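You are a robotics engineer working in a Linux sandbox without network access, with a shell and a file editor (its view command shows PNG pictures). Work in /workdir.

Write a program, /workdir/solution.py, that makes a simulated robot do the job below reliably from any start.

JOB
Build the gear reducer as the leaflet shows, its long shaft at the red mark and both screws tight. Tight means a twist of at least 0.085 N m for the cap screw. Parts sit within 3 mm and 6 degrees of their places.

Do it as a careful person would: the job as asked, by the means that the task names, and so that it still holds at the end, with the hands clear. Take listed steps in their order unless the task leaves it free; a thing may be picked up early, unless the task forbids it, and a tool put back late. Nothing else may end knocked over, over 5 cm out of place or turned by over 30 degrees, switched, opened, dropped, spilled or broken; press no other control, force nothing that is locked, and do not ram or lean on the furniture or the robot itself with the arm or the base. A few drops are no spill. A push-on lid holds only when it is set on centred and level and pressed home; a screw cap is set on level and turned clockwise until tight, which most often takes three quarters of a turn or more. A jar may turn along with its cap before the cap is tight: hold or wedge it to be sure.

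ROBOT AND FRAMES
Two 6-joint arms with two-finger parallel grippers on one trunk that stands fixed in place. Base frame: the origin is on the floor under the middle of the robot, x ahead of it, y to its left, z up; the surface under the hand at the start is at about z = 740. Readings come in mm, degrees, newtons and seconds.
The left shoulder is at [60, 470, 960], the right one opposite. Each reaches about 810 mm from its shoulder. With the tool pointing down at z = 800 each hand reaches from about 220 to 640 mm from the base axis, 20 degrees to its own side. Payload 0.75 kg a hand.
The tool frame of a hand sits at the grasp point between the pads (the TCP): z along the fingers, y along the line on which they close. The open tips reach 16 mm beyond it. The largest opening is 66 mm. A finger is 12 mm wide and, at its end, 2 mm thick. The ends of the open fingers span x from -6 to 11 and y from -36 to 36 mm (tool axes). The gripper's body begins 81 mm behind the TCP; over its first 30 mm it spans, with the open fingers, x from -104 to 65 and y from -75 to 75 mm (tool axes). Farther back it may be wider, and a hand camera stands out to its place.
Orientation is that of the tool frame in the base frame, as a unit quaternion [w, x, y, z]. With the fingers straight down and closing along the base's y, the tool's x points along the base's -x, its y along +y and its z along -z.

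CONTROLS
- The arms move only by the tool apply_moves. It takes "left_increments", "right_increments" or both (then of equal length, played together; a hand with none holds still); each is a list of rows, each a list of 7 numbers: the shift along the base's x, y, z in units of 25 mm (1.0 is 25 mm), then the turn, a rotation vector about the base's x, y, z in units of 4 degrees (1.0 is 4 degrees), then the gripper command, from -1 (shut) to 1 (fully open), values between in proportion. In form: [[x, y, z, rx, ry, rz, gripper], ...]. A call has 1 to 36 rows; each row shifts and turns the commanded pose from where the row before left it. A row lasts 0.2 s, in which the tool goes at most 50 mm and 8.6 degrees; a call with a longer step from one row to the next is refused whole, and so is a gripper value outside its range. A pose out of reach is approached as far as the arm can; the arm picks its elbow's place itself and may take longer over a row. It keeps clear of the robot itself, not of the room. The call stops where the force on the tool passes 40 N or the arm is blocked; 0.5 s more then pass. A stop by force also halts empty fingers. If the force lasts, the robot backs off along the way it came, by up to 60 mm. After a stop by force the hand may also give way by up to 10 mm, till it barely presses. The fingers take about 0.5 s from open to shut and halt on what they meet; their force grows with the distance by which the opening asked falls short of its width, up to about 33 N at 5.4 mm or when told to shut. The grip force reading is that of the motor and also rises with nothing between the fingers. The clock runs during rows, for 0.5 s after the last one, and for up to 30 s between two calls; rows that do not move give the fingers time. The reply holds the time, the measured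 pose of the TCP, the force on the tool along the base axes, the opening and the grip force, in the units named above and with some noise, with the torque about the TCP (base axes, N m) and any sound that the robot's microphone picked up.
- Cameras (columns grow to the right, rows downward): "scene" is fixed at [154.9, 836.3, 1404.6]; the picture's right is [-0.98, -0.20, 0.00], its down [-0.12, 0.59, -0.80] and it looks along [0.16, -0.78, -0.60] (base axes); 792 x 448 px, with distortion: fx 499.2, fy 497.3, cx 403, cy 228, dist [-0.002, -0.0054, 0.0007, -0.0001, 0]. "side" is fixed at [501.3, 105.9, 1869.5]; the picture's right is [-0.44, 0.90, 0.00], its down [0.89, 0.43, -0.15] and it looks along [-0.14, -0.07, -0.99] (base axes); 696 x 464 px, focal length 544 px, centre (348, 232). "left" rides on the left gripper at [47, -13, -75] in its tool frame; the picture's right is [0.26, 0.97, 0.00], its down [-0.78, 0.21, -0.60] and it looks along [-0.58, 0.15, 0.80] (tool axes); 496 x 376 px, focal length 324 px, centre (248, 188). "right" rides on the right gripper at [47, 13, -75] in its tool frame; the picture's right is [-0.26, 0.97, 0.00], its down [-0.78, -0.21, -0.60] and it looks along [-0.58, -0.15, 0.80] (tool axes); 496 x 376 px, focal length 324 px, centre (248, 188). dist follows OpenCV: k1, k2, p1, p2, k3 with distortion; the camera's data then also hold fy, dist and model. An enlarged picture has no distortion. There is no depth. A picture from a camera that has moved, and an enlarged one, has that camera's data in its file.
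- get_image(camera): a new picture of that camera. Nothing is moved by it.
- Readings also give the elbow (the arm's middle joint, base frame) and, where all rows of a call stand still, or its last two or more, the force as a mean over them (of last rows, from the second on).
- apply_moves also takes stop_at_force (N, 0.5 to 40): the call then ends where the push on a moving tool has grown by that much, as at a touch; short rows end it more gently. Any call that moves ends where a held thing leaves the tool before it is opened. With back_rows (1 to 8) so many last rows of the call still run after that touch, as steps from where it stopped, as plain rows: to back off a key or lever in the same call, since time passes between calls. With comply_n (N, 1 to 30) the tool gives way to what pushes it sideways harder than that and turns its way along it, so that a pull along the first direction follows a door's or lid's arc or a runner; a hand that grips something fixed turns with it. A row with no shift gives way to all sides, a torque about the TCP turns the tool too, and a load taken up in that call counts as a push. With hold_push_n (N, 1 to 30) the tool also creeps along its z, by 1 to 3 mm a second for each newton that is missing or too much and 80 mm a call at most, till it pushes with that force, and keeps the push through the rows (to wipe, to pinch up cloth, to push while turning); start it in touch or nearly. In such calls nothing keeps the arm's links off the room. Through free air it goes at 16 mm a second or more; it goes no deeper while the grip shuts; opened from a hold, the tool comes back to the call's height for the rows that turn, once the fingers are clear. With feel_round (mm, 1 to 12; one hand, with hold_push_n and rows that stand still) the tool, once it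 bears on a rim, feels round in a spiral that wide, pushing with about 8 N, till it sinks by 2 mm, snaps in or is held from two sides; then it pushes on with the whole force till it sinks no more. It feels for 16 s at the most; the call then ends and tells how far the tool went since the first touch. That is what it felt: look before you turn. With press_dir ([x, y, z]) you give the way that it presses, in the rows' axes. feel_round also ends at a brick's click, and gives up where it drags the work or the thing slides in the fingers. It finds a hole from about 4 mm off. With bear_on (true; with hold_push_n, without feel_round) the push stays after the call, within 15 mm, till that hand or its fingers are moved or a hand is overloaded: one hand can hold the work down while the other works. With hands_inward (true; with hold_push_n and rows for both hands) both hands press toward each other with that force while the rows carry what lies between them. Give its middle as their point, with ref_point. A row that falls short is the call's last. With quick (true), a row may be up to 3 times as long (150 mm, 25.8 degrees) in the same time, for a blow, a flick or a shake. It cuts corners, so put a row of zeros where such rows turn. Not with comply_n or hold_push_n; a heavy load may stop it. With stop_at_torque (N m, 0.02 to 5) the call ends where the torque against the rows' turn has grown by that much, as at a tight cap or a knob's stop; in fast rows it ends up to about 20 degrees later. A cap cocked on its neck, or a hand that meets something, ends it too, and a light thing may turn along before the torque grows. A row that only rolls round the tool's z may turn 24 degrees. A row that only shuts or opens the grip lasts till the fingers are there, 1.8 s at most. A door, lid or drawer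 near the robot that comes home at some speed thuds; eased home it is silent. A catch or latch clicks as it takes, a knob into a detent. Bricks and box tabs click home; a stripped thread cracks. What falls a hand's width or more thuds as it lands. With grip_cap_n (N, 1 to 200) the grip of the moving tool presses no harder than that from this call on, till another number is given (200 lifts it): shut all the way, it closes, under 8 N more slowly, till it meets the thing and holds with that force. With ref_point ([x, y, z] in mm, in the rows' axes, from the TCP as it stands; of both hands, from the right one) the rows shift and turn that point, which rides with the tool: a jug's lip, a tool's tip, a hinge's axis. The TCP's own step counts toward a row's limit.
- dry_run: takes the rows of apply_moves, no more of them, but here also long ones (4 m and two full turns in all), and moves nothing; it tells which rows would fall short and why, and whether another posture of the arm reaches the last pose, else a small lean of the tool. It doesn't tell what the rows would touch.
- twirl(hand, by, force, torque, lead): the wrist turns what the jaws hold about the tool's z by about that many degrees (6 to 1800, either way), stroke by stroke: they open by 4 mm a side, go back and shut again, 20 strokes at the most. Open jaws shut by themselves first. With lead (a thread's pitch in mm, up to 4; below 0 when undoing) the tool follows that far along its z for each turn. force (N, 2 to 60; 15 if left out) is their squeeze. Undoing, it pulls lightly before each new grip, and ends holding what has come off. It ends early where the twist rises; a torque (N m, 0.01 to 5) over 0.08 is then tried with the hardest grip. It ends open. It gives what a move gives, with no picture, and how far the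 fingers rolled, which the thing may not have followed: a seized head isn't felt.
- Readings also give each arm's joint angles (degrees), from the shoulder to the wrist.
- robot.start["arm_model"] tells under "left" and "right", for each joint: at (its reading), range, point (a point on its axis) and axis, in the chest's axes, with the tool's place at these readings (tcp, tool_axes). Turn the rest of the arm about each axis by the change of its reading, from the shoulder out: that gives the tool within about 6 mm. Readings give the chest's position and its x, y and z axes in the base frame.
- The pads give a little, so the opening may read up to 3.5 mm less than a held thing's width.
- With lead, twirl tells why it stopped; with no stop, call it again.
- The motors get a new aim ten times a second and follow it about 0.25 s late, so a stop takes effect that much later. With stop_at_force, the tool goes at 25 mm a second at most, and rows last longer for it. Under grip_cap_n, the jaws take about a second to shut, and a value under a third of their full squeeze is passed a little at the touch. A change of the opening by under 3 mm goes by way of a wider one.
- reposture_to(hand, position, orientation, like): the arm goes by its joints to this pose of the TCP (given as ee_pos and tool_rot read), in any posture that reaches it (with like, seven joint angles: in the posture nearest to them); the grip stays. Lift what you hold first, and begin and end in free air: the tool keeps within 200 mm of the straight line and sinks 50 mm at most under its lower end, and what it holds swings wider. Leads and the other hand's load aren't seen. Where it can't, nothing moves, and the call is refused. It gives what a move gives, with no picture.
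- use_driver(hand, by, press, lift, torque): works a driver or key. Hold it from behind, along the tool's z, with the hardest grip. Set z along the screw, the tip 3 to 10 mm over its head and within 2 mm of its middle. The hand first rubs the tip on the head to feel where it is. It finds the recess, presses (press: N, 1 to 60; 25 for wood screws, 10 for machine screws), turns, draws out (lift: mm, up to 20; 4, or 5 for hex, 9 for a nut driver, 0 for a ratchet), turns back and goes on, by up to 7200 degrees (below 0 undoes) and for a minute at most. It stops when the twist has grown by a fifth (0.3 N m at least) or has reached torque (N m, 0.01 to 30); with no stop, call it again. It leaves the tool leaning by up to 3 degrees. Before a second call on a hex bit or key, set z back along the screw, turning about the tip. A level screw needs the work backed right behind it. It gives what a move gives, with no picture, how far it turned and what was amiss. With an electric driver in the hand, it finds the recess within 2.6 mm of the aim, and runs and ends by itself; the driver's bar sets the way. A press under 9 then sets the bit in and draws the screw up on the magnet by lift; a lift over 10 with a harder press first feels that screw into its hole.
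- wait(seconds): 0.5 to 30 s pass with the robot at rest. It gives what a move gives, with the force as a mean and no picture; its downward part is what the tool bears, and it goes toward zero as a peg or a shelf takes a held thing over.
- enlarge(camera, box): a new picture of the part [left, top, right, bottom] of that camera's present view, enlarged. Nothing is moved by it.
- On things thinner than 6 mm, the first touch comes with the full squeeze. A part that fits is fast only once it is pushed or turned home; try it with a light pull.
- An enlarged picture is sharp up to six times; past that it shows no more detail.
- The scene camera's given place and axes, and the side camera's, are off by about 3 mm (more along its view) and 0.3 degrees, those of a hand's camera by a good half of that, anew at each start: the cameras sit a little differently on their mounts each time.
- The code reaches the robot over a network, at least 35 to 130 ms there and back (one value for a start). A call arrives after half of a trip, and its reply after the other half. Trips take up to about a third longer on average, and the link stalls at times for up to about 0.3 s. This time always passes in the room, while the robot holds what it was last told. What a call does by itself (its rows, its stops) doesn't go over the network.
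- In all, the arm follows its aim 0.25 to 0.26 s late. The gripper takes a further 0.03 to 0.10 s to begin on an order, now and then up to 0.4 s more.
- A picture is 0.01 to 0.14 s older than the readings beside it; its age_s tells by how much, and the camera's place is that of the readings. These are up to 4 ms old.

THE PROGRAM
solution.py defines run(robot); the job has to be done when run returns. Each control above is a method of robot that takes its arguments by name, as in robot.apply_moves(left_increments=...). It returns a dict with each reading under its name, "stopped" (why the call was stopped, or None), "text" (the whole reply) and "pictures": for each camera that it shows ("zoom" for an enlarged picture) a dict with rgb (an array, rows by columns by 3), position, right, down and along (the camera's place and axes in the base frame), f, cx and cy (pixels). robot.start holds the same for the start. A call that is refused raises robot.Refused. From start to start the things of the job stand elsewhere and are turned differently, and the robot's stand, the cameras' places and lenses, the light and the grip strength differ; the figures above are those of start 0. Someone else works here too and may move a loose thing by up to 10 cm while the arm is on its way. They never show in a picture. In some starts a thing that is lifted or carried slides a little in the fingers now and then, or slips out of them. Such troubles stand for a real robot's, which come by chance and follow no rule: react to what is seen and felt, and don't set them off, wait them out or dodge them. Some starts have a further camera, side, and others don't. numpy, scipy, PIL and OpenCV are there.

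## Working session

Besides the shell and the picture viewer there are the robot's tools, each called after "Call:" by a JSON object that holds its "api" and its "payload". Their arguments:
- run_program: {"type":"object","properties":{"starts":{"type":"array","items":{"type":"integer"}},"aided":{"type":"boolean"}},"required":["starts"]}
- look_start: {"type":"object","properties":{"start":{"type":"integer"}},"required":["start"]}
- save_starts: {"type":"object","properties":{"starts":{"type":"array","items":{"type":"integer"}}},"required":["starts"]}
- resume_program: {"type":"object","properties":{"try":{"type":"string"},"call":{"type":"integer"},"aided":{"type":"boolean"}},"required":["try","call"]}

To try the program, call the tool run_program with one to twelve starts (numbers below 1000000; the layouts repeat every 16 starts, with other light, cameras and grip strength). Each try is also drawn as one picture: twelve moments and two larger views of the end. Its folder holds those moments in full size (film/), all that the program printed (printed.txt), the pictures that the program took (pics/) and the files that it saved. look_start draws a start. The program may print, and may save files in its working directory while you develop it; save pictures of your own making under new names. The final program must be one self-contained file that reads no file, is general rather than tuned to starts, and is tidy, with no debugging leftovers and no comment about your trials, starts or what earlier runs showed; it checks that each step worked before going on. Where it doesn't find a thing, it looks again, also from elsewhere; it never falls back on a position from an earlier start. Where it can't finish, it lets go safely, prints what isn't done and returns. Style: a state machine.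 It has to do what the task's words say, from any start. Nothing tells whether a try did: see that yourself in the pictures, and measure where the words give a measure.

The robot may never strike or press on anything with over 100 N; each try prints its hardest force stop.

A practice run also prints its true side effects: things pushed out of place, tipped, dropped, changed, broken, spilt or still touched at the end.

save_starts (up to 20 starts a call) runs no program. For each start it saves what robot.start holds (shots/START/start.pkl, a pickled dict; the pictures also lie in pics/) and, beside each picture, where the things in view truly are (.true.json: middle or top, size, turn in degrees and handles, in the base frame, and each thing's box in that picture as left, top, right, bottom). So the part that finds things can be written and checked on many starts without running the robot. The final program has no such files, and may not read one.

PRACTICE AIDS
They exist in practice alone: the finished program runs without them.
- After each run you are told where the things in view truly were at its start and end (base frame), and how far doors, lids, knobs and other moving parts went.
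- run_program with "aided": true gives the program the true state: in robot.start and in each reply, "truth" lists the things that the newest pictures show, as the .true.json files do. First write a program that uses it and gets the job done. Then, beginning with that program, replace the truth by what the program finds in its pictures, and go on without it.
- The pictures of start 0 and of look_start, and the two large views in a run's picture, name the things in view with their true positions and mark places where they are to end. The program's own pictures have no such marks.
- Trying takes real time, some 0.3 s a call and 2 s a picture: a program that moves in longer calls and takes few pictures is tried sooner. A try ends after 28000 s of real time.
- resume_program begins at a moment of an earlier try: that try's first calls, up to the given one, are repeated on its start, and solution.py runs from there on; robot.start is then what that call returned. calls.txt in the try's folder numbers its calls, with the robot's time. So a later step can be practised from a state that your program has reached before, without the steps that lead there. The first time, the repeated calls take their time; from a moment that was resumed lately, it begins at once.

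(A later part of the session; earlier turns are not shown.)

```bash
cd /workdir; cat src/60_plan.py
```

```text
# ---------------------------------------------------------------- the leaflet's steps, and how to hold things for them

class Step:
    """A shape's place on the base, and the catches at which it may hang on its way down.

    A catch is a level, the method of Fitting that gets past it, and the size of that method's steps."""

    def __init__(self, shape, along, level, catches, play=2.5, pushes=3, slop=2.8, yaw=0.0):
        self.shape, self.along, self.place = shape, along, upright([along, 0, level], yaw)
        self.catches = [(height - level, cure, size) for height, cure, size in catches]
        self.entry = self.catches[0][0]
        self.hold = min(height for height, cure, _ in self.catches if cure != "mesh")  # past this, it is safe to let go
        self.play = play      # it is let go at most this far above its place,
        self.pushes = pushes  # or after so many pushes that get it no farther,
        self.slop = slop      # and must then be seen at most this far above or below

    def __str__(self):
        return "seating a %s, %+.0f mm along the base" % (self.shape.name, self.along)

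    def mouths(self, assembly, height):
        """What it has to go into or over at that height above its place."""
        return [assembly.mouth(along, self.place[2, 3] + height) for along in (Base.seats if self.shape is BAR else [self.along])]

    def mates(self, assembly):
        """The seated things that it has to fit."""
        return [thing for _, thing in self.mouths(assembly, self.entry) + [(None, assembly.partner(self))] if thing]

    def pose(self, reducer):
        """The pose in which it is to be seated; a gear's bore has to match its shaft."""
        return reducer.pose @ self.place @ spin(yaw_of(self.mates(reducer.shape)[0].pose) if self.shape.bore else 0.0)

    def offset(self, reducer, height):
        """How far the mouths at that height lie off its place."""
        middle = np.mean([point for point, _ in self.mouths(reducer.shape, height)], 0)
        return reducer.pose[:2, :2] @ (middle[:2] - self.place[:2, 3])


class Tightening:
    def __init__(self, along):
        self.shape, self.along = SCREW, along
        self.turned = 0.0   # degrees so far
        self.mark = np.inf  # how far the screw stood out when it was last seen to have sunk,
        self.since = 0.0    # and the degrees since then
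        self.stops = 0      # strokes that the screw's twist has ended

    def record(self, standing_out, turn, resisted):
        """Enters a stroke; the pictures tell only within about 4 mm how far the screw stands out."""
        self.turned += turn
        if standing_out < self.mark - 0.8:
            self.mark, self.since = standing_out, 0.0
        if standing_out < 4.8:
            self.since += turn
            self.stops += resisted and (standing_out < 2 or self.turned > 360 * (THREAD - 1.2))

    def is_tight(self):
        """Where slanting fingers hide the twist, they have at last to slip round a head that sinks no more."""
        return self.stops >= 2 or self.since > 720 and self.turned > 360 * (THREAD + 1)

    def __str__(self):
        return "tightening the screw %+.0f mm along the base" % self.along


def leaflet():
    first, middle, last = Base.seats
    housings = list(zip((BLUE_HOUSING, GREEN_HOUSING, BLUE_HOUSING), Base.seats))
    foot, lower, upper, posts, top = 24.0, 43.0, 65.0, Base.height, Base.height + BAR.height
    long, short, flats = (foot + LONG_SHAFT.height, "seek", 2), (foot + SHORT_SHAFT.height, "seek", 2), (foot + 64.5, "swing", 8)
    teeth, lip = Gear.disc + 0.5, (long[0] - BAR.height, "seek", 2)
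    return ([Step(shape, x, Base.plate, [(18.8, "corner", 6)], play=2.2, slop=1.7, yaw=90) for shape, x in housings]
            + [Step(BEARING, x, 28.4, [(Base.plate + shape.height, "seek", 0.8)], play=3, pushes=0, slop=2.2) for shape, x in housings]
            + [Step(shape, x, foot, [(40, "seek", 1.5)], slop=5)
               for shape, x in zip((LONG_SHAFT, SHORT_SHAFT, STEPPED_SHAFT), Base.seats)]
            + [Step(SMALL_GEAR, first, lower, [long, short, flats]),
               Step(LARGE_GEAR, middle, lower, [short, flats, (lower + teeth, "mesh", 2)], pushes=1),
               Step(SMALL_GEAR, middle, upper, [short, flats]),
               Step(LARGE_GEAR, last, upper, [short, flats, (upper + teeth, "mesh", 2)], pushes=1),
               Step(BAR, 0, posts, [long, lip, short], slop=3.5)]
            + [Step(SCREW, x, SCREW_SEAT + THREAD, [(top, "seek", 1.2), (posts, "seek", 1.5)], play=3.5, pushes=1, slop=5)
               for x in Base.posts]
            + [Tightening(x) for x in Base.posts]
            + [Step(WHEEL, first, 108, [(long[0] - 2, "swing", 35)], pushes=4)])


SCREW_SEAT = Base.height + BAR.height - SCREW.shank  # the level of a tight screw's tip
THREAD = 6.5  # how far a screw stands out when it rests on the start of its thread
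PITCHES, HEADINGS = np.arange(-35, 91, 5.0), np.arange(0, 360, 10.0)
GAP, RELEASE_GAP = 7.0, 4.0  # between each open finger and the thing
HOVER = 18.0  # how far over the first catch a held thing is lined up
MARGINAL = 25.0  # what it adds to the strain of a pose that it lies at the very end of the reach or the room
HAND_OVER = 3.0  # what setting a thing down and taking it again adds to the strain of a plan


def hand_on(shape, T, heading, pitch):
    """The tool on a thing at T; the heading counts from the thing's own turn."""
    point = carry(T, [[0, 0, shape.pinch]])[0]
    lean = np.clip((PLATFORM[0] + 75 - point[0]) / 2, 0, 14) if shape is BAR else 0.0  # away from the robot's stand
    return pinching(point, rot(1, lean) @ T[:3, :3] @ hand_pose(0, heading, pitch)[..., :3, :3])


def squared(shape, in_hand):
    """A pose in the tool frame, after the closing fingers have set the thing square and in their middle."""
    point, axis = carry(in_hand, [[0, 0, shape.pinch]])[0], in_hand[:3, 2]
    return shift(y=-point[1]) @ about(point, from_twist(np.r_[np.degrees(np.cross(axis, axis * [1, 0, 1])), 0, 0, 0])) @ in_hand


def overhang(thing):
    """How far a thing rises above the point at which it is gripped."""
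    return surroundings(thing, 0)[:, 2].max() - carry(thing.pose, [[0, 0, thing.shape.pinch]])[0, 2]


def every_grip(shape, T):
    """The tool poses on a thing at T, by pitch (rows) and heading."""
    pitch, heading = np.meshgrid(PITCHES, HEADINGS, indexing="ij")
    return hand_on(shape, T, heading, pitch)


def strain(arm, tools, rise):
    """How awkward it is for the arm to be at the tool poses, and up to rise above them; infinite out of reach."""
    ease = np.minimum(arm.ease(tools), arm.ease(shift(z=rise) @ tools))
    turned = tools @ pose(DOWN)
    askew = wrap(yaw_of(turned) - arm.bearing(tools[..., :3, 3]))
    costs = (tilt_of(turned) / 25) ** 2 + (askew / 80) ** 2 + np.maximum(0, 2 - ease / 10) ** 2 + MARGINAL * (ease < 0)
    return np.where(ease > -2.5, costs, np.inf)


def awkwardness(bench, arm, tools, rise, points, without=None):
    """The strain, and more where the points of the hand have little room or something has gone wrong before."""
    costs = strain(arm, tools, rise)
    for mishap in bench.mishaps:
        apart = to_twist((inv(mishap) @ tools).reshape(-1, 4, 4)) / [20, 20, 30, 25, 25, 25]
        costs += 3 * np.exp(-(apart ** 2).sum(1)).reshape(costs.shape)
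    usable = np.isfinite(costs)
    room = bench.clearance(tools[usable], points, 9, without)
    costs[usable] += np.where(room < -1.5, np.inf, (3 - room / 3) ** 2 / 2 + MARGINAL * (room < 0.7))
    return costs


def taking(bench, arm, thing, without=None):
    """The awkwardness of every grip on a thing; the fingers have to close along a level line, and on its flats."""
    shape, tools = thing.shape, every_grip(thing.shape, thing.pose)
    usable = np.abs(tools[..., 2, 1]) < (0.25 if shape is BAR else 0.15)
    usable &= (HEADINGS % shape.grips == 0) | (not is_upright(thing.pose))
    costs = np.full(usable.shape, np.inf)
    costs[usable] = awkwardness(bench, arm, tools[usable], 35, hand_points(shape.width + 2 * GAP), without)
    return costs + 6.0 * (PITCHES[:, None] > 60) * (shape is SCREW)  # its tip would be out of the camera's view


def putting(bench, arm, step, tools):
    """The awkwardness of tool poses at a step's place; their last axis goes once round it."""
    costs = awkwardness(bench, arm, tools, step.entry + HOVER, hand_points(step.shape.width + 2 * RELEASE_GAP, False))
    swing = int(max(size for _, _, size in step.catches) // 8)
    if isinstance(step.shape, Housing):  # it is tilted down on the side away from the arm
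        costs += np.clip(6 - arm.ease(shift(*20 * unit(arm.bearing(step.pose(bench.reducer)[:3, 3]))) @ tools), 0, 16) / 2
    if step.shape is SCREW:  # it swivels easily in slanting fingers
        costs += (np.maximum(tilt_of(tools @ pose(DOWN)) - 35, 0) / 6) ** 2
    return costs + sum(2.0 * (np.roll(costs, k, -1) > MARGINAL) for k in range(-swing, swing + 1))


def setting_down(bench, arm, shape, tools, without=None):
    return awkwardness(bench, arm, tools, 35, hand_points(shape.width + 2 * GAP), without)


def pair(shape, take, put):
    """The best way to take and to put at one pitch: its cost, the pitch's row and the two headings' columns."""
    total = np.where((HEADINGS[:, None] - HEADINGS) % shape.fits == 0, take[:, :, None] + put[:, None, :], np.inf)
    return (total.min(), *np.unravel_index(total.argmin(), total.shape))


def outside(spots, points):
    """How far, seen from above, the spots lie outside the hull of the points."""
    outline = ConvexHull(points[:, :2]).equations
    return (spots[..., :2] @ outline[:, :2].T + outline[:, 2]).max(-1)


def distance_to_things(bench, spots, without=None):
    return np.min([outside(spots, carry(T, solid.corners)) for T, solid in bench.bodies(without)], 0)


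def room_at(bench, shape, spots, without=None):
    return distance_to_things(bench, spots, without) - min(shape.radius, 45)


def free_spots(bench, shape, without=None):
    """Places on the table with room for the shape, and what the lack of more room costs at each."""
    spots = np.column_stack(grid(np.arange(200, 700, 25), np.arange(-600, 601, 25), [bench.table]))
    spots = spots[outside(spots, bench.area) < -min(shape.radius, 45) / 3]
    room = room_at(bench, shape, spots, without)
    return spots[room > 12], (np.maximum(0, 70 - room[room > 12]) / 30) ** 2


def likely_spots(spots, costs, count):
    """The cheapest spots that lie some way from each other."""
    chosen = []
    for k in np.argsort(costs)[:np.isfinite(costs).sum()]:
        if len(chosen) < count and all(norm(spots[k] - other) > 60 for other in chosen):
            chosen.append(spots[k])
    return chosen


class Leg:
    """An arm takes a thing with a grip, to its place or, where there is a spot, to that spot on the table."""

    def __init__(self, cost, arm, thing, row, column, spot=None):
        self.cost, self.arm, self.thing, self.spot = cost, arm, thing, spot
        self.pitch, self.heading = PITCHES[row], HEADINGS[column]

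    def tool(self):
        return hand_on(self.thing.shape, self.thing.pose, self.heading, self.pitch)


def legs_by_a_spot(bench, shape, thing, first, take, second, put):
    """Legs that bring the thing to where it can be taken again, by the second arm, and put in its place."""
    spots, costs = free_spots(bench, shape, thing)
    for arm, other_end in ((first, take), (second, put)):
        tools = hand_pose(spots[:, None] + [0, 0, shape.pinch], arm.bearing(spots)[:, None], PITCHES)
        costs = costs + (strain(arm, tools, 35) + other_end.min(1)).min(1)
    for spot in likely_spots(spots, costs, 3):
        down, up = (setting_down(bench, arm, shape, every_grip(shape, pose(p=spot)), thing) for arm in (first, second))
        for k in np.flatnonzero(HEADINGS < shape.fits):
            cost, row, column, _ = pair(shape, take, np.roll(down, -k, 1))
            cost += pair(shape, np.roll(up, -k, 1), put)[0] + HAND_OVER * (2 if shape is SCREW else 1)
            yield Leg(cost, first, thing, row, column, upright(spot, HEADINGS[k]))


def laid(shape, spot):
    """The poses in which a rod may be laid on the spot."""
    return upright(spot, HEADINGS[::3]) @ shift(x=-shape.height / 2) @ shape.lies


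def legs_to_turn(bench, thing, first, take, second, put):
    """Legs that lay a fallen rod down again, so that the second arm can take it from its upper end."""
    shape = thing.shape
    spots, costs = free_spots(bench, shape, thing)
    costs = costs + sum(strain(arm, hand_pose(spots, arm.bearing(spots), 0), 35) for arm in (first, second))
    put = np.where(PITCHES[:, None] < 50, np.minimum(put, 15), put)  # with such a grip it can be stood on the table
    for spot in likely_spots(spots, costs, 4):
        for P in laid(shape, spot):
            down, up = (taking(bench, arm, Thing(shape, P), thing) for arm in (first, second))
            cost, row, column, _ = pair(shape, take, down)
            yield Leg(cost + pair(shape, up, put)[0] + HAND_OVER, first, thing, row, column, P)


def best_leg(bench, step):
    """The next leg toward doing the step, or None; a thing that lies loose on the base is taken first."""
    shape, footprint = step.shape, surroundings(bench.reducer, 0)
    things = [thing for thing in bench.all_of(shape) if outside(middle_of(thing), footprint) < 0] or bench.all_of(shape)
    puts = {arm: putting(bench, arm, step, every_grip(shape, step.pose(bench.reducer))) for arm in bench.arms}
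    takes = {(arm, thing): taking(bench, arm, thing) for arm in bench.arms for thing in things}
    legs = []
    for (arm, thing), take in takes.items():
        cost, row, column, _ = pair(shape, take, puts[arm])
        legs.append(Leg(cost, arm, thing, row, column))
    first, thing = min(takes, key=lambda key: takes[key].min())
    second = min(puts, key=lambda arm: puts[arm].min())
    if shape is not BAR and takes[first, thing].min() + puts[second].min() + HAND_OVER < min(leg.cost for leg in legs):
        legs += legs_by_a_spot(bench, shape, thing, first, takes[first, thing], second, puts[second])
    if not is_upright(thing.pose) and min(leg.cost for leg in legs) > MARGINAL + 10:
        for arm in bench.arms:
            legs += legs_to_turn(bench, thing, first, takes[first, thing], arm, puts[arm] + HAND_OVER * (arm is not second))
    return min((leg for leg in legs if np.isfinite(leg.cost)), key=lambda leg: leg.cost, default=None)


def aim_at_place(bench, arm, step):
    """The turn about the vertical with which the arm had best seat its load, or None if it can't."""
    costs = putting(bench, arm, step, step.pose(bench.reducer) @ spin(HEADINGS) @ inv(arm.in_hand))
    costs[HEADINGS % step.shape.fits > 0] = np.inf
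    return HEADINGS[costs.argmin()] if np.isfinite(costs.min()) else None


def aim_at_table(bench, arm, spot=None):
    """The pose in which the arm had best set its load down, on the spot if it can; or None."""
    shape = arm.load
    spots, costs = free_spots(bench, shape)
    costs = costs + strain(arm, upright(spots[:, None], HEADINGS[::3]) @ inv(arm.in_hand), 35).min(1)
    choices = [upright(point, HEADINGS) for point in likely_spots(spots, costs, 12 if shape is BAR else 4)]
    near = likely_spots(spots, norm(spots - arm.tool()[:3, 3], axis=1), 4)
    if shape.lies is not None:
        choices += [(laid(shape, point)[:, None] @ spin(HEADINGS)).reshape(-1, 4, 4) for point in near]
    if spot is not None:
        choices.insert(0, spot @ spin(HEADINGS[HEADINGS % shape.fits == 0]))
    for lean in (10, -10, 20, -20, 35, -35):  # from these it tips onto the table by itself
        T = from_twist(np.r_[lean * arm.in_hand[1, :3], 0, 0, 0])
        lowest = surroundings(Thing(shape, T), 0)[:, 2].min()
        choices += [upright(point - [0, 0, lowest], HEADINGS) @ T for point in near]
    for poses in choices:
        poses = poses[np.abs((poses @ inv(arm.in_hand))[:, 2, 1]) < 0.3]
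        costs = awkwardness(bench, arm, poses @ inv(arm.in_hand), 35, hand_points(shape.width + 2 * RELEASE_GAP, False))
        if shape is BAR:
            along = carry(poses, np.outer(np.linspace(-shape.radius, shape.radius, 14), [1, 0, 0]))
            costs[(distance_to_things(bench, along).min(1) < 24) | (outside(along, bench.area).max(1) > 60)] = np.inf
        if np.isfinite(costs).any():
            return poses[costs.argmin()]
    return None


def vantage(bench, arm, tool, point, mates=()):
    """A pose near the tool's, with the load above all of the reducer, from which the mates and much round the point show."""
    reducer = bench.reducer
    ahead = np.r_[unit(yaw_of(tool @ pose(DOWN))), 0]
    lowest = carry(tool, bench.moving_points(arm))[:, 2].min()
    back, side, up = grid((0, 40, 80, 130, 190), (-100, -45, 0, 45, 100), max(bench.table + 135 - lowest, 0) + np.array([0, 30]))
    tools = pose(p=np.outer(-back, ahead) + np.outer(side, np.cross([0, 0, 1], ahead)) + np.outer(up, [0, 0, 1])) @ tool
    points = carry(reducer.pose, own_edges(reducer.shape, carry(inv(reducer.pose), [(tools[0] @ arm.lens())[:3, 3]])[0])[:, :3])
    weights = np.where(norm(points[:, :2] - point[:2], axis=1) < 80, 1.0, 0.4)
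    tops = [point if thing.shape is BAR else carry(reducer.pose @ thing.pose, [[0, 0, thing.shape.height]])[0] for thing in mates]
    scores = 20 * np.minimum(arm.ease(tools) - 2, 0) - np.hypot(back, side) / 3 - up / 3
    scores += 5 * (bench.clearance(tools, bench.moving_points(arm), 12) - 12)
    for k, option in enumerate(tools):
        view = bench.view_from(arm, option)
        load = Thing(arm.load, option @ arm.in_hand).bodies() if arm.load else []
        seen, *shown = (view.inside(view.pixels(some)) & unhidden(some, view.T[:3, 3], view.screens + load, margin)
                        for some, margin in [(points, 1)] + [(top - [[0, 0, 0], [0, 0, 15]], 7) for top in tops])
        scores[k] += min(weights[seen].sum(), 140) + 25 * np.sum(shown)
    return tools[scores.argmax()]


Strokes = namedtuple("Strokes", "arm pitch first last")  # each goes from the first heading to the last


def stroke_plan(bench, head):
    """The strokes with which a screw's head is best turned; None if no arm reaches it."""
    options = []
    for arm in bench.arms:
        for pitch in np.arange(0, 56, 5.0):
            headings = arm.bearing(head) + np.arange(-140, 141, 5.0)
            tools = hand_pose(head, headings, pitch)
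            ease = np.minimum(arm.ease(tools), arm.ease(shift(z=12) @ tools))
            ease[ease > 0] *= bench.clearance(tools[ease > 0], hand_points(SCREW.width + 2 * RELEASE_GAP, False), 5) > 2
            for margin in (0, 4, 8):
                ends = np.flatnonzero(np.diff(np.r_[0, ease > margin, 0])).reshape(-1, 2)
                options += [(headings[b - 1] - headings[a] - 1.5 * pitch + 10 * margin,
                             Strokes(arm, pitch, headings[b - 1], headings[a])) for a, b in ends if b - a > 4]
    return max(options, key=lambda option: option[0])[1] if options else None
```

```bash
cd /workdir; cat src/70_fitting.py
```

```text
# ---------------------------------------------------------------- fitting a held thing into its place

DIPS = 12  # at one catch


class Fitting:
    """Takes what the arm holds down to its place, the pose P, past the catches of the step.

    Each of the ways past a catch (seek, corner, swing, mesh) tells whether it worked."""

    def __init__(self, bench, arm, step, P):
        self.bench, self.arm, self.step, self.P = bench, arm, step, P
        self.first_grip = arm.in_hand
        self.offset = np.zeros(2)  # of the mouth that it goes for
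        self.trim = np.zeros(2)    # what seeking has added to that
        self.landed = np.zeros(2)  # where, counted from the mouth, the last dip came down

    def miss(self):
        """How far the held thing is from its place."""
        return self.arm.held().pose[:3, 3] - self.P[:3, 3]

    def where(self): return np.r_[turn_of(self.arm.held().pose @ inv(self.P)), self.miss() - [*self.offset, 0]]  #dev
    def height(self):
        return self.miss()[2]

    def is_past(self, level):
        return self.height() < level - (np.clip(0.3 * level, 2.1, 5.5) if self.step.pushes else 1.6)

    def goes_past(self, level):
        """Whether the thing has passed the catch; where that is in doubt, it is pushed farther while it yields."""
        for yielded, depth in ((1, 8), (3.3, 12)):
            if self.step.pushes and self.height() < level - yielded and not self.is_past(level):
                self.move(max(level - depth, -3), 2.5)
                say("     more", self.where(), self.arm.force())  #dev
        return self.is_past(level)

    def tool_at(self, height):
        return shift(*(self.offset + self.trim), height) @ self.P @ inv(self.arm.in_hand)

    def follow(self, tools, speed, turn):
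        if self.arm.follow(self.arm.joints(tools), speed, turn, free=False):
            raise Jam("the %s was stopped on its way in" % self.step.shape.name)

    def move(self, height, speed):
        self.follow(self.arm.straight(self.tool_at(height)), speed, 7)

    def check_grip(self):
        sight_load(self.bench, self.arm)
        swivel = tilt_of(inv(self.first_grip) @ self.arm.in_hand)
        if tilt_of(self.arm.held().pose) > 10 or self.step.shape is BAR and swivel > 18:
            raise Jam("the %s has swivelled in the fingers" % self.step.shape.name)

    def slide_down(self, height):
        """Goes down in steps to below that height, which is no lower than the next catch."""
        while self.height() > height:
            before = self.height()
            self.move(before - 11, 6)
            say("   down", self.where(), self.arm.force())  #dev
            if self.height() > before - 2.5:
                raise Jam("the %s sticks on its way down" % self.step.shape.name)

    def dip(self, level, attempt=0):
        """Comes down on the catch from just above; tells whether the thing went past."""
        if self.height() > self.step.entry + HOVER / 2:
            self.arm.line(self.tool_at(level + 5), 7)
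            self.arm.settle(self.tool_at(level + 2.5), 0.8)
        elif attempt or self.height() > level + 6:
            self.slide_down(level + 14)
            if attempt:
                self.move(level + 4.5, 4)
            if attempt % 3 == 2 or attempt and self.step.shape in (SCREW, BAR):
                self.check_grip()
            self.move(level + 3, 6)
        before = self.miss()
        was = self.where()  #dev
        self.move(level - 4.5 - min(attempt, 1), 2)
        self.landed = (0.65 * before + 0.35 * self.miss())[:2] - self.offset
        say("   dip", attempt, level, self.trim, was, self.where(), self.arm.force())  #dev
        return self.goes_past(level)

    def seek(self, level, capture):
        """Dips at one spot after another, each time where the mouth most likely is."""
        spots = capture * np.column_stack(grid(np.linspace(-3, 3, 25), np.linspace(-3, 3, 25)))
        chance, drifts = np.exp(-0.5 * (norm(spots, axis=1) / capture) ** 2), []
        for attempt in range(DIPS):
            if self.dip(level, attempt):
                return True
            drifts.append(self.landed - self.trim)
            chance *= 1 - 0.8 * np.exp(-(norm(spots - self.landed, axis=1) / capture) ** 2)
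            self.trim = np.clip(spots[chance.argmax()] - np.sum(drifts[-4:], 0) / (len(drifts[-4:]) + 0.5), -7, 7)
        return False

    def way_by_corner(self, corner, stages):
        """Tool poses by stage: how far the flange's corner goes outward, its height, and the tilt and the turn about it."""
        outward = self.P[:3, :2] @ np.sign(corner)
        axis, tip = np.cross([0, 0, 1], outward) / norm(outward), carry(self.P, [[*corner, 0]])[0]
        return np.array([pose(p=reach * outward + [0, 0, height]) @ about(tip, from_twist(np.r_[tilt * axis + [0, 0, turn], 0, 0, 0]))
                         for reach, height, tilt, turn in stages]) @ self.tool_at(0)

    def corners_to_try(self, tilt):
        """Those away from the arm, as it sags that way when it is pressed; at the end of its reach, those to its sides."""
        away = unit(self.arm.bearing(self.P[:3, 3]))
        corners = sorted(self.step.shape.corners, key=lambda corner: -away @ self.P[:2, :2] @ np.sign(corner))
        reached = self.arm.ease(self.way_by_corner(corners[0], [(4, 0, tilt, 0)]))[0] > -3
        return [corners[k] for k in ((0, 0, 1, 0) if reached else (1, 2, 1, 2))]

    def corner(self, level, tilt):
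        """Dips a corner of the flange into the pocket, pushes it against two walls and wriggles the rest in."""
        arm = self.arm
        for attempt in range(4):
            corner = self.corners_to_try(tilt)[attempt]
            above, *onward = self.way_by_corner(corner, [(-3.5, level + 4, tilt, 0), (-3.5, 0.5, tilt, 0), (2, 0, tilt, 0)])
            arm.line(above, 7, turn=3)
            arm.line(above, 7, turn=3)
            for tool in onward:
                self.follow(tool[None], 2.5, 1.5)
                say("   corner", attempt, to_twist(inv(tool @ arm.in_hand) @ arm.held().pose), arm.force())  #dev
            push = -arm.force() @ self.P[:3, :2] @ np.sign(corner) / np.sqrt(2)
            reach = 2 + np.clip((15 - push) / 4, 0, 3)
            wriggle = [(reach, 0, tilt, 0), (reach, -1, 2, 2), (reach, -1.5, 1, -2), (reach, -2.5, 0, 0)]
            self.follow(self.way_by_corner(corner, wriggle), 2.5, 1.5)
            sight_load(self.bench, arm)
            say("   cornered", push, reach, self.where(), arm.force())  #dev
            if 2.5 < tilt_of(arm.held().pose) < 12 and self.height() < level + 2:
                self.follow(self.way_by_corner(corner, [(reach - 1, -2.5, 0, 0)]), 2.5, 1.5)
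                sight_load(self.bench, arm)
                say("   levelled", self.where(), arm.force())  #dev
            if self.is_past(level) and tilt_of(arm.held().pose) < 2.5:
                self.move(-1, 3)
                return True
            if tilt_of(arm.held().pose) > 10:
                return False
            self.move(level + 10, 4)
            sight_base(self.bench, arm, self.P[:3, 3])
            self.P = self.bench.reducer.pose @ self.step.place @ spin(180 * round(yaw_of(inv(self.bench.reducer.pose @ self.step.place) @ self.P) / 180))
        return False

    def room_to_turn(self, level):
        """How far the hand can swing round the thing, clockwise (negative) and the other way."""
        ends = []
        for turns in np.outer([-1, 1], np.arange(0, 76, 5.0)):
            tools = about(self.P[:3, 3], spin(turns)) @ self.tool_at(level)
            room = self.bench.clearance(tools, hand_points(self.step.shape.width, False), 10)
            fine = (self.arm.ease(tools) > 0) & (room > min(3, room[0] - 0.5))
            ends.append(turns[max(np.argmin(np.r_[fine, False]) - 1, 0)])
        return ends

    def swing(self, level, angle):
        """Turns the thing to and fro while it bears lightly on the flats, farther each time, till it drops over them."""
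        if self.dip(level):
            return True
        for attempt, wanted in enumerate(angle * np.array([1, -2, 4, -8, 8, -8, 8])):
            turn = np.clip(wanted, *self.room_to_turn(level))
            axis, bearing = self.P[:3, 3] + [*(self.offset + self.trim), 0], np.clip(self.height() - 2.5, level - 6, level - 3.5)
            self.follow(about(axis, spin(np.linspace(0, turn, 9)[1:])) @ self.tool_at(bearing), 10, 4)
            self.P = self.P @ spin(turn)
            say("   swung", turn, self.where(), self.arm.force())  #dev
            if self.goes_past(level):
                return True
            if attempt:
                self.trim = 1.5 * unit(137.0 * attempt) * (attempt > 1)
                if self.dip(level, attempt):
                    return True
        return False

    def mesh(self, level, angle):
        """Turns the gear, with its shaft, till its teeth stand over the gaps of its partner's."""
        reducer, shape = self.bench.reducer, self.step.shape
        partner = reducer.shape.partner(self.step)
        gap = shape.period / 2 - yaw_of(partner.pose) * shape.period / partner.shape.period
        gap += np.degrees(((inv(reducer.pose) @ self.arm.held().pose)[1, 3] - partner.pose[1, 3]) / shape.radius)
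        meshing = self.P @ spin(wrap(gap - yaw_of(inv(reducer.pose) @ self.P), shape.period))
        self.offset, self.trim = self.miss()[:2], 1.5 * reducer.pose[:2, 0]
        for attempt, turn in enumerate(angle * np.array([0, 1, -1, 2, -2, 0.5, -0.5, 1.5, -1.5, 0])):
            if self.height() < level + 2:
                self.move(level + 3, 4)
            self.P = meshing @ spin(turn)
            if self.dip(level, attempt):
                self.trim = np.zeros(2)
                return True
        return False

    def push_home(self):
        stalls = 0
        while self.height() > self.step.play and stalls < self.step.pushes:
            before = self.height()
            self.move(max(before - 9, -2) - 1.5 * stalls, 4)
            say("   down", self.where(), self.arm.force())  #dev
            if self.height() > max(before - 1.5, self.step.play):
                stalls += 1
                self.check_grip()

    def run(self):
        for level, cure, size in self.step.catches:
            self.offset = self.step.offset(self.bench.reducer, level)
            if not self.is_past(level) and not getattr(self, cure)(level, size):
                return
            if self.step.shape is SCREW:
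                self.check_grip()
        self.push_home()
```

```bash
cd /workdir; cat src/80_job.py
```

```text
# ---------------------------------------------------------------- the job, as a state machine

SETBACKS_PER_STEP = 14
JAMS_PER_GRIP = 4
TIGHT = 0.095  # N m; a little more than the job asks
STROKE_OPENING = 19.0


def spread_out(arm, tools, count):
    """Some of the tool poses that differ much in the arm's posture, in the order of a short tour."""
    postures = arm.joints(tools) * [2, 2, 2, 1, 1, 0.6]
    apart = norm(postures[:, None] - postures, axis=2)
    chosen = [tools[:, 2, 3].argmax()]
    while len(chosen) < min(count, len(tools)):
        chosen.append(apart[:, chosen].min(1).argmax())
    tour = [chosen.pop(0)]
    while chosen:
        tour.append(chosen.pop(apart[tour[-1], chosen].argmin()))
    return tools[tour]


class Job:
    """Each state is a method that does one thing, checks it and returns the next state. A setback leads to recover."""

    def __init__(self, robot):
        self.robot, self.bench = robot, Bench(robot)
        self.reducer = self.bench.reducer
        self.steps = leaflet()  # those that are still to be done
        self.undone = []        # those that were passed over
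        self.arm = self.bench.arms[0]
        self.leg = self.turn = self.placed = self.felt = self.strokes = None
        self.trouble = self.lost_at = None
        self.calibrated = False
        self.setbacks = self.jams = 0

    def run(self):
        state = self.find_base
        while state:
            say("--", state.__name__, self.arm.side[0], self.steps and self.step.shape.name, "t", self.robot.t, "call", self.robot.calls)  #dev
            try:
                state = state()
            except (Setback, self.robot.Refused, ValueError) as trouble:
                if isinstance(trouble, ValueError): say(traceback.format_exc())  #dev
                state = self.after(trouble, self.recover)

    def after(self, trouble, state):
        """Counts a setback; the state is the one to go on with, unless there have been too many."""
        say("!!!!", repr(trouble))  #dev
        self.trouble = trouble
        self.setbacks += 1
        return state if self.setbacks <= SETBACKS_PER_STEP else self.give_up

    @property
    def step(self):
        return self.steps[0]

    def missing(self):
        """The shapes that are still needed and whose place isn't known."""
        needed = Counter(step.shape for step in self.steps if isinstance(step, Step))
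        needed.subtract([thing.shape for thing in self.bench.things] + [self.arm.load])
        if not len(self.bench.area):
            stands = [shape for shape in (RACK, TOOL_BLOCK) if not self.bench.all_of(shape)]
            return [shape for shape in +needed if shape.paint != "odd"] + stands
        return list(+needed)

    def goal(self):
        """The pose in which the load is to be seated."""
        return self.step.pose(self.reducer) @ spin(self.turn)

    def step_done(self):
        self.steps.pop(0)
        self.setbacks = self.jams = 0
        return self.plan

    # ---- getting to know the bench

    def find_base(self):
        bench = self.bench

        def missing():
            return [] if self.reducer in bench.things else [BASE]

        for arm in bench.arms:
            if arm not in bench.fingers:
                bench.measure_fingers(arm, self.robot.start["pictures"][arm.side])
            if missing():
                notice(bench, arm, missing)
        search(bench, missing, np.array([450.0, 0.0]))
        if missing():
            raise Setback("the base is nowhere to be seen")
        return self.calibrate

    def calibrate(self):
        """Looks at the base from several sides with each arm, to learn where the hands truly are."""
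        bench, sightings, left_over = self.bench, [], np.inf
        for number, arm in enumerate(bench.arms):
            bench.make_way_for(arm)
            tools = bench.viewpoints(arm, self.reducer.pose[:3, 3] + [0, 0, 30], (250, 320, 400), (-10, 5, 20, 35),
                                     (-40, -20, 0, 20, 40), (-15, 0, 15), 40)
            seen = 0
            for tool in spread_out(arm, tools[tools[:, 2, 3] > bench.table + 170], 6):
                bench.travel(arm, tool)
                view = bench.look(arm, surroundings(self.reducer, 10 if seen > 1 else 45))
                match = fit(view, BASE, self.reducer.pose @ spin(np.arange(-6, 7, 3)), LOOSELY, 20 if seen > 1 else 60)
                for _ in range(2):
                    match = fit(view, BASE, match.pose, LOOSELY)
                if match.quality > 0.55:
                    sightings.append((number, arm.joints(view.tool), inv(view.T) @ match.pose, match.weights([0.12] * 3 + [0.6] * 3)))
                    left_over, seen = bench.calibrate(sightings), seen + 1
                say("  calib", match.quality, match.count, left_over, show("calib", view, (BASE, match.pose, ())))  #dev
            if seen < 4 or left_over > 1.2:
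                for other in bench.arms:
                    other.errors[:6] = other.errors[12:] = 0
                bench.things, bench.table = [], TABLE
                raise Setback("the pictures of the base don't agree")
        say("  errors", *[arm.errors for arm in bench.arms], bench.table, self.reducer.pose[:3, 3], yaw_of(self.reducer.pose))  #dev
        self.calibrated = True
        return self.take_stock

    def take_stock(self):
        bench = self.bench
        search(bench, self.missing, self.lost_at)
        self.lost_at = None
        if not len(bench.area) and (not self.missing() or self.setbacks):
            bench.area = np.vstack([thing.pose[:2, 3] for thing in bench.things] + [surroundings(self.reducer, 0)[:, :2]])
        say("  stock", [shape.name for shape in self.missing()])  #dev
        if not len(bench.area) or self.step.shape in self.missing() and not bench.all_of(self.step.shape):
            raise Setback("not found: " + ", ".join(shape.name for shape in self.missing()))
        return self.plan

    # ---- fetching a part

    def plan(self):
        if not self.steps:
            return self.finish
        if isinstance(self.step, Tightening):
            return self.reach_screw
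        if self.lost_at is not None or not len(self.bench.area) or not self.bench.all_of(self.step.shape):
            return self.take_stock
        self.leg = best_leg(self.bench, self.step)
        if not self.leg:
            doubtful = self.bench.all_of(self.step.shape)
            self.bench.things = [thing for thing in self.bench.things if thing not in doubtful]
            raise Lost(self.step.shape, doubtful[0].pose[:3, 3], "can't be reached")
        say("===== leg", self.step.shape.name, self.leg.arm.side, self.leg.cost, "pitch", self.leg.pitch, self.leg.heading, self.leg.thing.pose[:3, 3], self.leg.spot is not None and self.leg.spot[:2, 3])  #dev
        self.arm, self.jams = self.leg.arm, 0
        return self.survey if self.step.shape.hides and self.leg.spot is None else self.approach

    def survey(self):
        """Looks at the place before a thing is fetched that will hide it."""
        self.arm.in_hand, self.arm.grip = inv(self.leg.tool()) @ self.leg.thing.pose, MAX_OPENING
        self.turn = aim_at_place(self.bench, self.arm, self.step)
        if self.turn is not None:
            self.view_place(self.step.mates(self.reducer.shape))
        return self.approach

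    def approach(self):
        """Goes over the thing and looks whether it is still there."""
        bench, arm, leg, thing = self.bench, self.arm, self.leg, self.leg.thing
        shape, before = thing.shape, thing.pose
        bench.make_way_for(arm)
        arm.grip = min(shape.width + 2 * GAP, MAX_OPENING)
        bench.travel(arm, shift(z=overhang(thing) + 25) @ leg.tool())
        inspect(bench, arm, thing)
        turned = yaw_of(inv(before) @ thing.pose)
        turned -= wrap(turned, shape.grips) if is_upright(before) else 0
        leg.heading -= turned
        if norm(to_twist(inv(before) @ thing.pose @ spin(-turned)) * [1, 1, 0.3, 1, 1, 1]) > 8:
            return self.after("the %s has moved" % shape.name, self.plan)
        return self.grasp

    def grasp(self):
        bench, arm, thing, tool = self.bench, self.arm, self.leg.thing, self.leg.tool()
        shape = thing.shape
        above = shift(z=overhang(thing) + 8) @ tool
        if norm(above[:3, 3] - arm.tool()[:3, 3]) > 40:
            bench.travel(arm, shift(z=17) @ above)
        bench.mishaps.append(tool)  # until the thing is caught
        arm.settle(above, 2.5)
        arm.line(tool, 10)
        arm.settle(tool, 1.2)
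        miss = to_twist(inv(tool) @ arm.tool())  #dev
        arm.set_grip(0)
        say("  grasp", miss, arm.opening())  #dev
        bench.things.remove(thing)
        if not shape.width - 4.5 < arm.opening() < shape.width + 2:
            arm.set_grip(shape.width + 2 * GAP)
            arm.lift(overhang(thing) + 10, 6)
            raise Lost(shape, thing.pose[:3, 3], "wasn't caught")
        bench.mishaps.pop()
        arm.load, arm.in_hand = shape, squared(shape, inv(arm.tool()) @ thing.pose)
        off = inv(self.step.pose(self.reducer)) @ thing.pose
        if shape.on_shaft and norm(off[:2, 3]) < 5 and tilt_of(off) < 6 and off[2, 3] < self.step.entry + 3 and self.setbacks < 5:
            self.turn, self.leg.spot = yaw_of(off), None
            return self.insert
        return self.lift_out

    def lift_out(self):
        """Lifts the load clear of what it stands in or beside."""
        arm, foot = self.arm, self.arm.held().pose[:3, 3]
        clear, place = self.bench.support(foot + [0, 0, 200]), self.step.pose(self.reducer)[:3, 3]
        if norm((foot - place)[:2]) < 15:
            clear = max(clear, place[2] + self.step.entry)
        if arm.lift(12, 4) or arm.lift(max(clear - foot[2], 18), 10):
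            raise Setback("the %s doesn't come up" % arm.load.name)
        return self.present if self.leg.spot is None else self.set_down

    def set_down(self):
        """Puts the load on a free part of the table, to take it again with another grip or hand."""
        bench, arm, shape = self.bench, self.arm, self.arm.load
        for _ in range(4):
            P = aim_at_table(bench, arm, self.leg.spot)
            if P is None:
                raise Setback("there is no room for the " + shape.name)
            bench.travel(arm, shift(z=60) @ P @ inv(arm.in_hand))
            sight_load(bench, arm)
            notice(bench, arm, self.missing)
            if room_at(bench, shape, P[:3, 3]) > 10 and np.isfinite(strain(arm, P @ inv(arm.in_hand), 0)):
                break
            self.leg.spot = None
        arm.line(shift(z=14) @ P @ inv(arm.in_hand), 10)
        sight_load(bench, arm)
        arm.touch_down(P @ inv(arm.in_hand))
        thing = self.let_go()
        say("  stood", to_twist(inv(P) @ thing.pose))  #dev
        thing.pose = upright([*thing.pose[:2, 3], bench.table], yaw_of(thing.pose)) if is_upright(P) else P
        bench.things.append(thing)
        inspect(bench, arm, thing)
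        return self.plan

    def let_go(self):
        """Opens the fingers and draws them off upward; gives the thing as it was held last."""
        arm, thing = self.arm, self.arm.held()
        arm.load = None
        arm.set_grip(thing.shape.width + 2 * RELEASE_GAP)
        arm.lift(8, 4)
        arm.grip = min(thing.shape.width + 2 * GAP, MAX_OPENING)
        arm.lift(overhang(thing) + 17, 10)
        return thing

    # ---- seating it

    def hover(self):
        step = self.step
        return shift(*step.offset(self.reducer, step.entry), step.entry + HOVER) @ self.goal() @ inv(self.arm.in_hand)

    def entrance(self):
        return self.goal()[:3, 3] + [0, 0, self.step.entry]

    def view_place(self, mates):
        """Measures, from high over it, where the reducer and those things in it stand now."""
        bench, arm = self.bench, self.arm
        bench.make_way_for(arm)
        bench.travel(arm, vantage(bench, arm, self.hover(), self.entrance(), mates))
        if arm.load:
            sight_load(bench, arm)
        looker = arm if sight_base(bench, arm, self.entrance(), wide=True) else find_reducer(bench, arm)
        for mate in mates:
            sight_part(bench, looker, mate, self.entrance())

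    def present(self):
        self.turn = aim_at_place(self.bench, self.arm, self.step)
        if self.turn is None:
            return self.set_aside
        self.view_place([] if self.step.shape is BAR else self.step.mates(self.reducer.shape))
        return self.line_up

    def line_up(self):
        bench, arm = self.bench, self.arm
        self.turn = aim_at_place(bench, arm, self.step)
        if self.turn is None:
            return self.set_aside
        bench.make_way_for(arm)
        bench.travel(arm, self.hover())
        sight_load(bench, arm)
        sight_base(bench, arm, self.entrance())
        if self.step.shape in (BEARING, SCREW) or isinstance(self.step.shape, Shaft):
            sight_part(bench, arm, self.step.mates(self.reducer.shape)[0], self.entrance())
        return self.insert

    def insert(self):
        bench, arm = self.bench, self.arm
        fitting = Fitting(bench, arm, self.step, self.goal())
        fitting.run()
        sight_load(bench, arm)
        say("  inserted", fitting.where())  #dev
        if not fitting.is_past(self.step.hold + 0.5):
            raise Jam("the %s hangs %.0f mm above its place" % (arm.load.name, fitting.height()))
        if tilt_of(arm.held().pose) > 14:
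            raise Jam("the %s has tipped over" % arm.load.name)
        self.felt = fitting.height() < self.step.play + 1
        return self.release

    def release(self):
        self.placed = self.let_go()
        return self.check

    def check(self):
        """Looks whether the thing sits in its place; if it doesn't, it counts as a loose thing again."""
        bench, thing, mates = self.bench, self.placed, self.step.mates(self.reducer.shape)
        if thing.shape.bore:  # the shaft has turned along with the gear
            mates[0].pose = upright(mates[0].pose[:3, 3], yaw_of(inv(self.reducer.pose) @ thing.pose))
        if check_seated(bench, self.arm, self.step, thing, self.felt):
            self.reducer.shape.seat(thing, inv(self.reducer.pose) @ thing.pose, self.step.place[2, 3])
            self.reducer.shape.things.append(thing)
            return self.step_done()
        bench.things.append(thing)
        for mate in mates:
            sight_part(bench, self.arm, mate, self.entrance())
        raise Setback("the %s doesn't sit in its place" % thing.shape.name)

    def set_aside(self):
        """Gives up the present grip."""
        self.leg.spot = None
        return self.after("the %s can't be seated with this grip" % self.arm.load.name, self.set_down)

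    # ---- the screws

    def screw(self):
        return next(thing for thing in self.reducer.shape.things
                    if thing.shape is SCREW and abs(thing.pose[0, 3] - self.step.along) < 30)

    def on_head(self, height, heading):
        """The tool on the screw's head, or that far above."""
        head = carry(self.reducer.pose @ self.screw().pose, [[0, 0, SCREW.pinch]])[0]
        return hand_pose(head + np.multiply.outer(height, [0, 0, 1]), heading, self.strokes.pitch)

    def reach_screw(self):
        bench, screw = self.bench, self.screw()
        screw.pose[:2, 3] = self.step.along, 0
        head = carry(self.reducer.pose @ screw.pose, [[0, 0, SCREW.pinch]])[0]
        self.strokes = stroke_plan(bench, head)
        if not self.strokes:
            raise Setback("no hand reaches the screw")
        self.arm, first = self.strokes.arm, self.strokes.first
        say("===== strokes", self.arm.side, self.strokes.pitch, first, self.strokes.last)  #dev
        bench.make_way_for(self.arm)
        self.arm.grip = STROKE_OPENING
        bench.travel(self.arm, vantage(bench, self.arm, self.on_head(0, first), head))
        if not sight_base(bench, self.arm, head, wide=True):
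            find_reducer(bench, self.arm)
        bench.make_way_for(self.arm)
        self.arm.grip = STROKE_OPENING
        bench.travel(self.arm, self.on_head(15, first))
        sight_part(bench, self.arm, screw, head)
        self.arm.line(self.on_head(3, first), 7)
        return self.stroke

    def stroke(self):
        """Turns the screw by its head as far as the wrist goes, or till the twist has grown to that of a tight screw."""
        arm, screw, step, strokes = self.arm, self.screw(), self.step, self.strokes
        sight_part(self.bench, arm, screw, arm.tool()[:3, 3])
        arm.settle(self.on_head(0.5, strokes.first), 1.2)
        arm.set_grip(0)
        if arm.opening() < SCREW.width - 3:
            raise Setback("the screw's head wasn't caught")
        headings, standing_out = np.linspace(strokes.first, strokes.last, 14), max(screw.pose[2, 3] - SCREW_SEAT, 0)
        tools = self.on_head(-np.minimum((strokes.first - headings) / 360, standing_out), headings)
        stopped = arm.follow(arm.joints(tools[1:]), 45, 15, free=False, quick=True, stop_at_torque=TIGHT)
        reached = headings.mean() + wrap(yaw_of(arm.tool() @ pose(DOWN)) - headings.mean())
        step.record(standing_out, strokes.first - reached, "torque" in (stopped or "") or arm.opening() < 2)
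        say("  stroke", standing_out, step.turned, strokes.first - reached, arm.opening(), arm.force(), arm.reply[arm.side + "_moment"], stopped)  #dev
        arm.set_grip(STROKE_OPENING)
        if step.is_tight() or step.turned > 360 * (THREAD + 5):
            return self.leave_screw
        arm.follow(arm.joints(self.on_head(1.5, np.linspace(reached, strokes.first, 14)[1:])), 45, 15, quick=True)
        return self.stroke

    def leave_screw(self):
        self.arm.lift(25, 8)
        self.screw().pose[:2, 3] = self.step.along, 0
        if not self.step.is_tight():
            self.undone.append(self.step)
        return self.step_done()

    # ---- trouble, and the end

    def recover(self):
        """Gets the hand clear, and goes on with the load if there is one."""
        arm, trouble = self.arm, self.trouble
        if isinstance(trouble, Lost):
            self.lost_at = trouble.point
        if not self.calibrated:
            return self.find_base
        if not isinstance(trouble, Lost):
            self.bench.mishaps.append(arm.tool())
        if not arm.load:
            if arm.grip < 1:
                arm.set_grip(arm.opening() + 2 * GAP)
            arm.lift(40, 6)
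            if isinstance(trouble, Slip) and norm((trouble.point - self.step.pose(self.reducer)[:3, 3])[:2]) < 30:
                self.placed, self.felt, self.lost_at = Thing(self.step.shape, self.step.pose(self.reducer)), False, None
                return self.check
            return self.plan
        if not isinstance(trouble, Jam):
            arm.lift(30, 6)
            return self.present if self.leg.spot is None and self.setbacks % 3 else self.set_aside
        arm.lift(6, 3, free=False)
        arm.lift(max(self.hover()[2, 3] - arm.tool()[2, 3], 10), 7)
        self.jams += 1
        return self.present if self.jams < JAMS_PER_GRIP and arm.load is not BAR else self.set_aside

    def give_up(self):
        print("Giving up:", self.trouble)
        if self.steps and isinstance(self.step, Tightening):
            self.undone.append(self.step)
            self.step_done()
            return self.recover
        try:
            if self.arm.load:
                self.leg.spot = None
                self.arm.lift(100, 7)
                self.set_down()
        except (Setback, self.robot.Refused) as trouble:
            print("While letting go:", trouble)
        return self.finish

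    def finish(self):
        for arm in self.bench.arms:
            try:
                if not arm.load:
                    arm.set_grip(max(arm.grip, arm.opening() + 2 * GAP))
                self.bench.park(arm)
            except (Setback, self.robot.Refused) as trouble:
                print("While drawing back:", trouble)
        if self.undone or self.steps:
            return print("Not done:", (self.undone + self.steps)[0], "and", len(self.undone + self.steps) - 1, "more")  #dev
            print("Not done:", "; ".join(map(str, self.undone + self.steps)))
        else:
            print("The reducer is built and both screws are tight.")


def run(robot):
    robot = Counted(robot)  #dev
    return dev_run(Job(robot))  #dev
    Job(robot).run()
```

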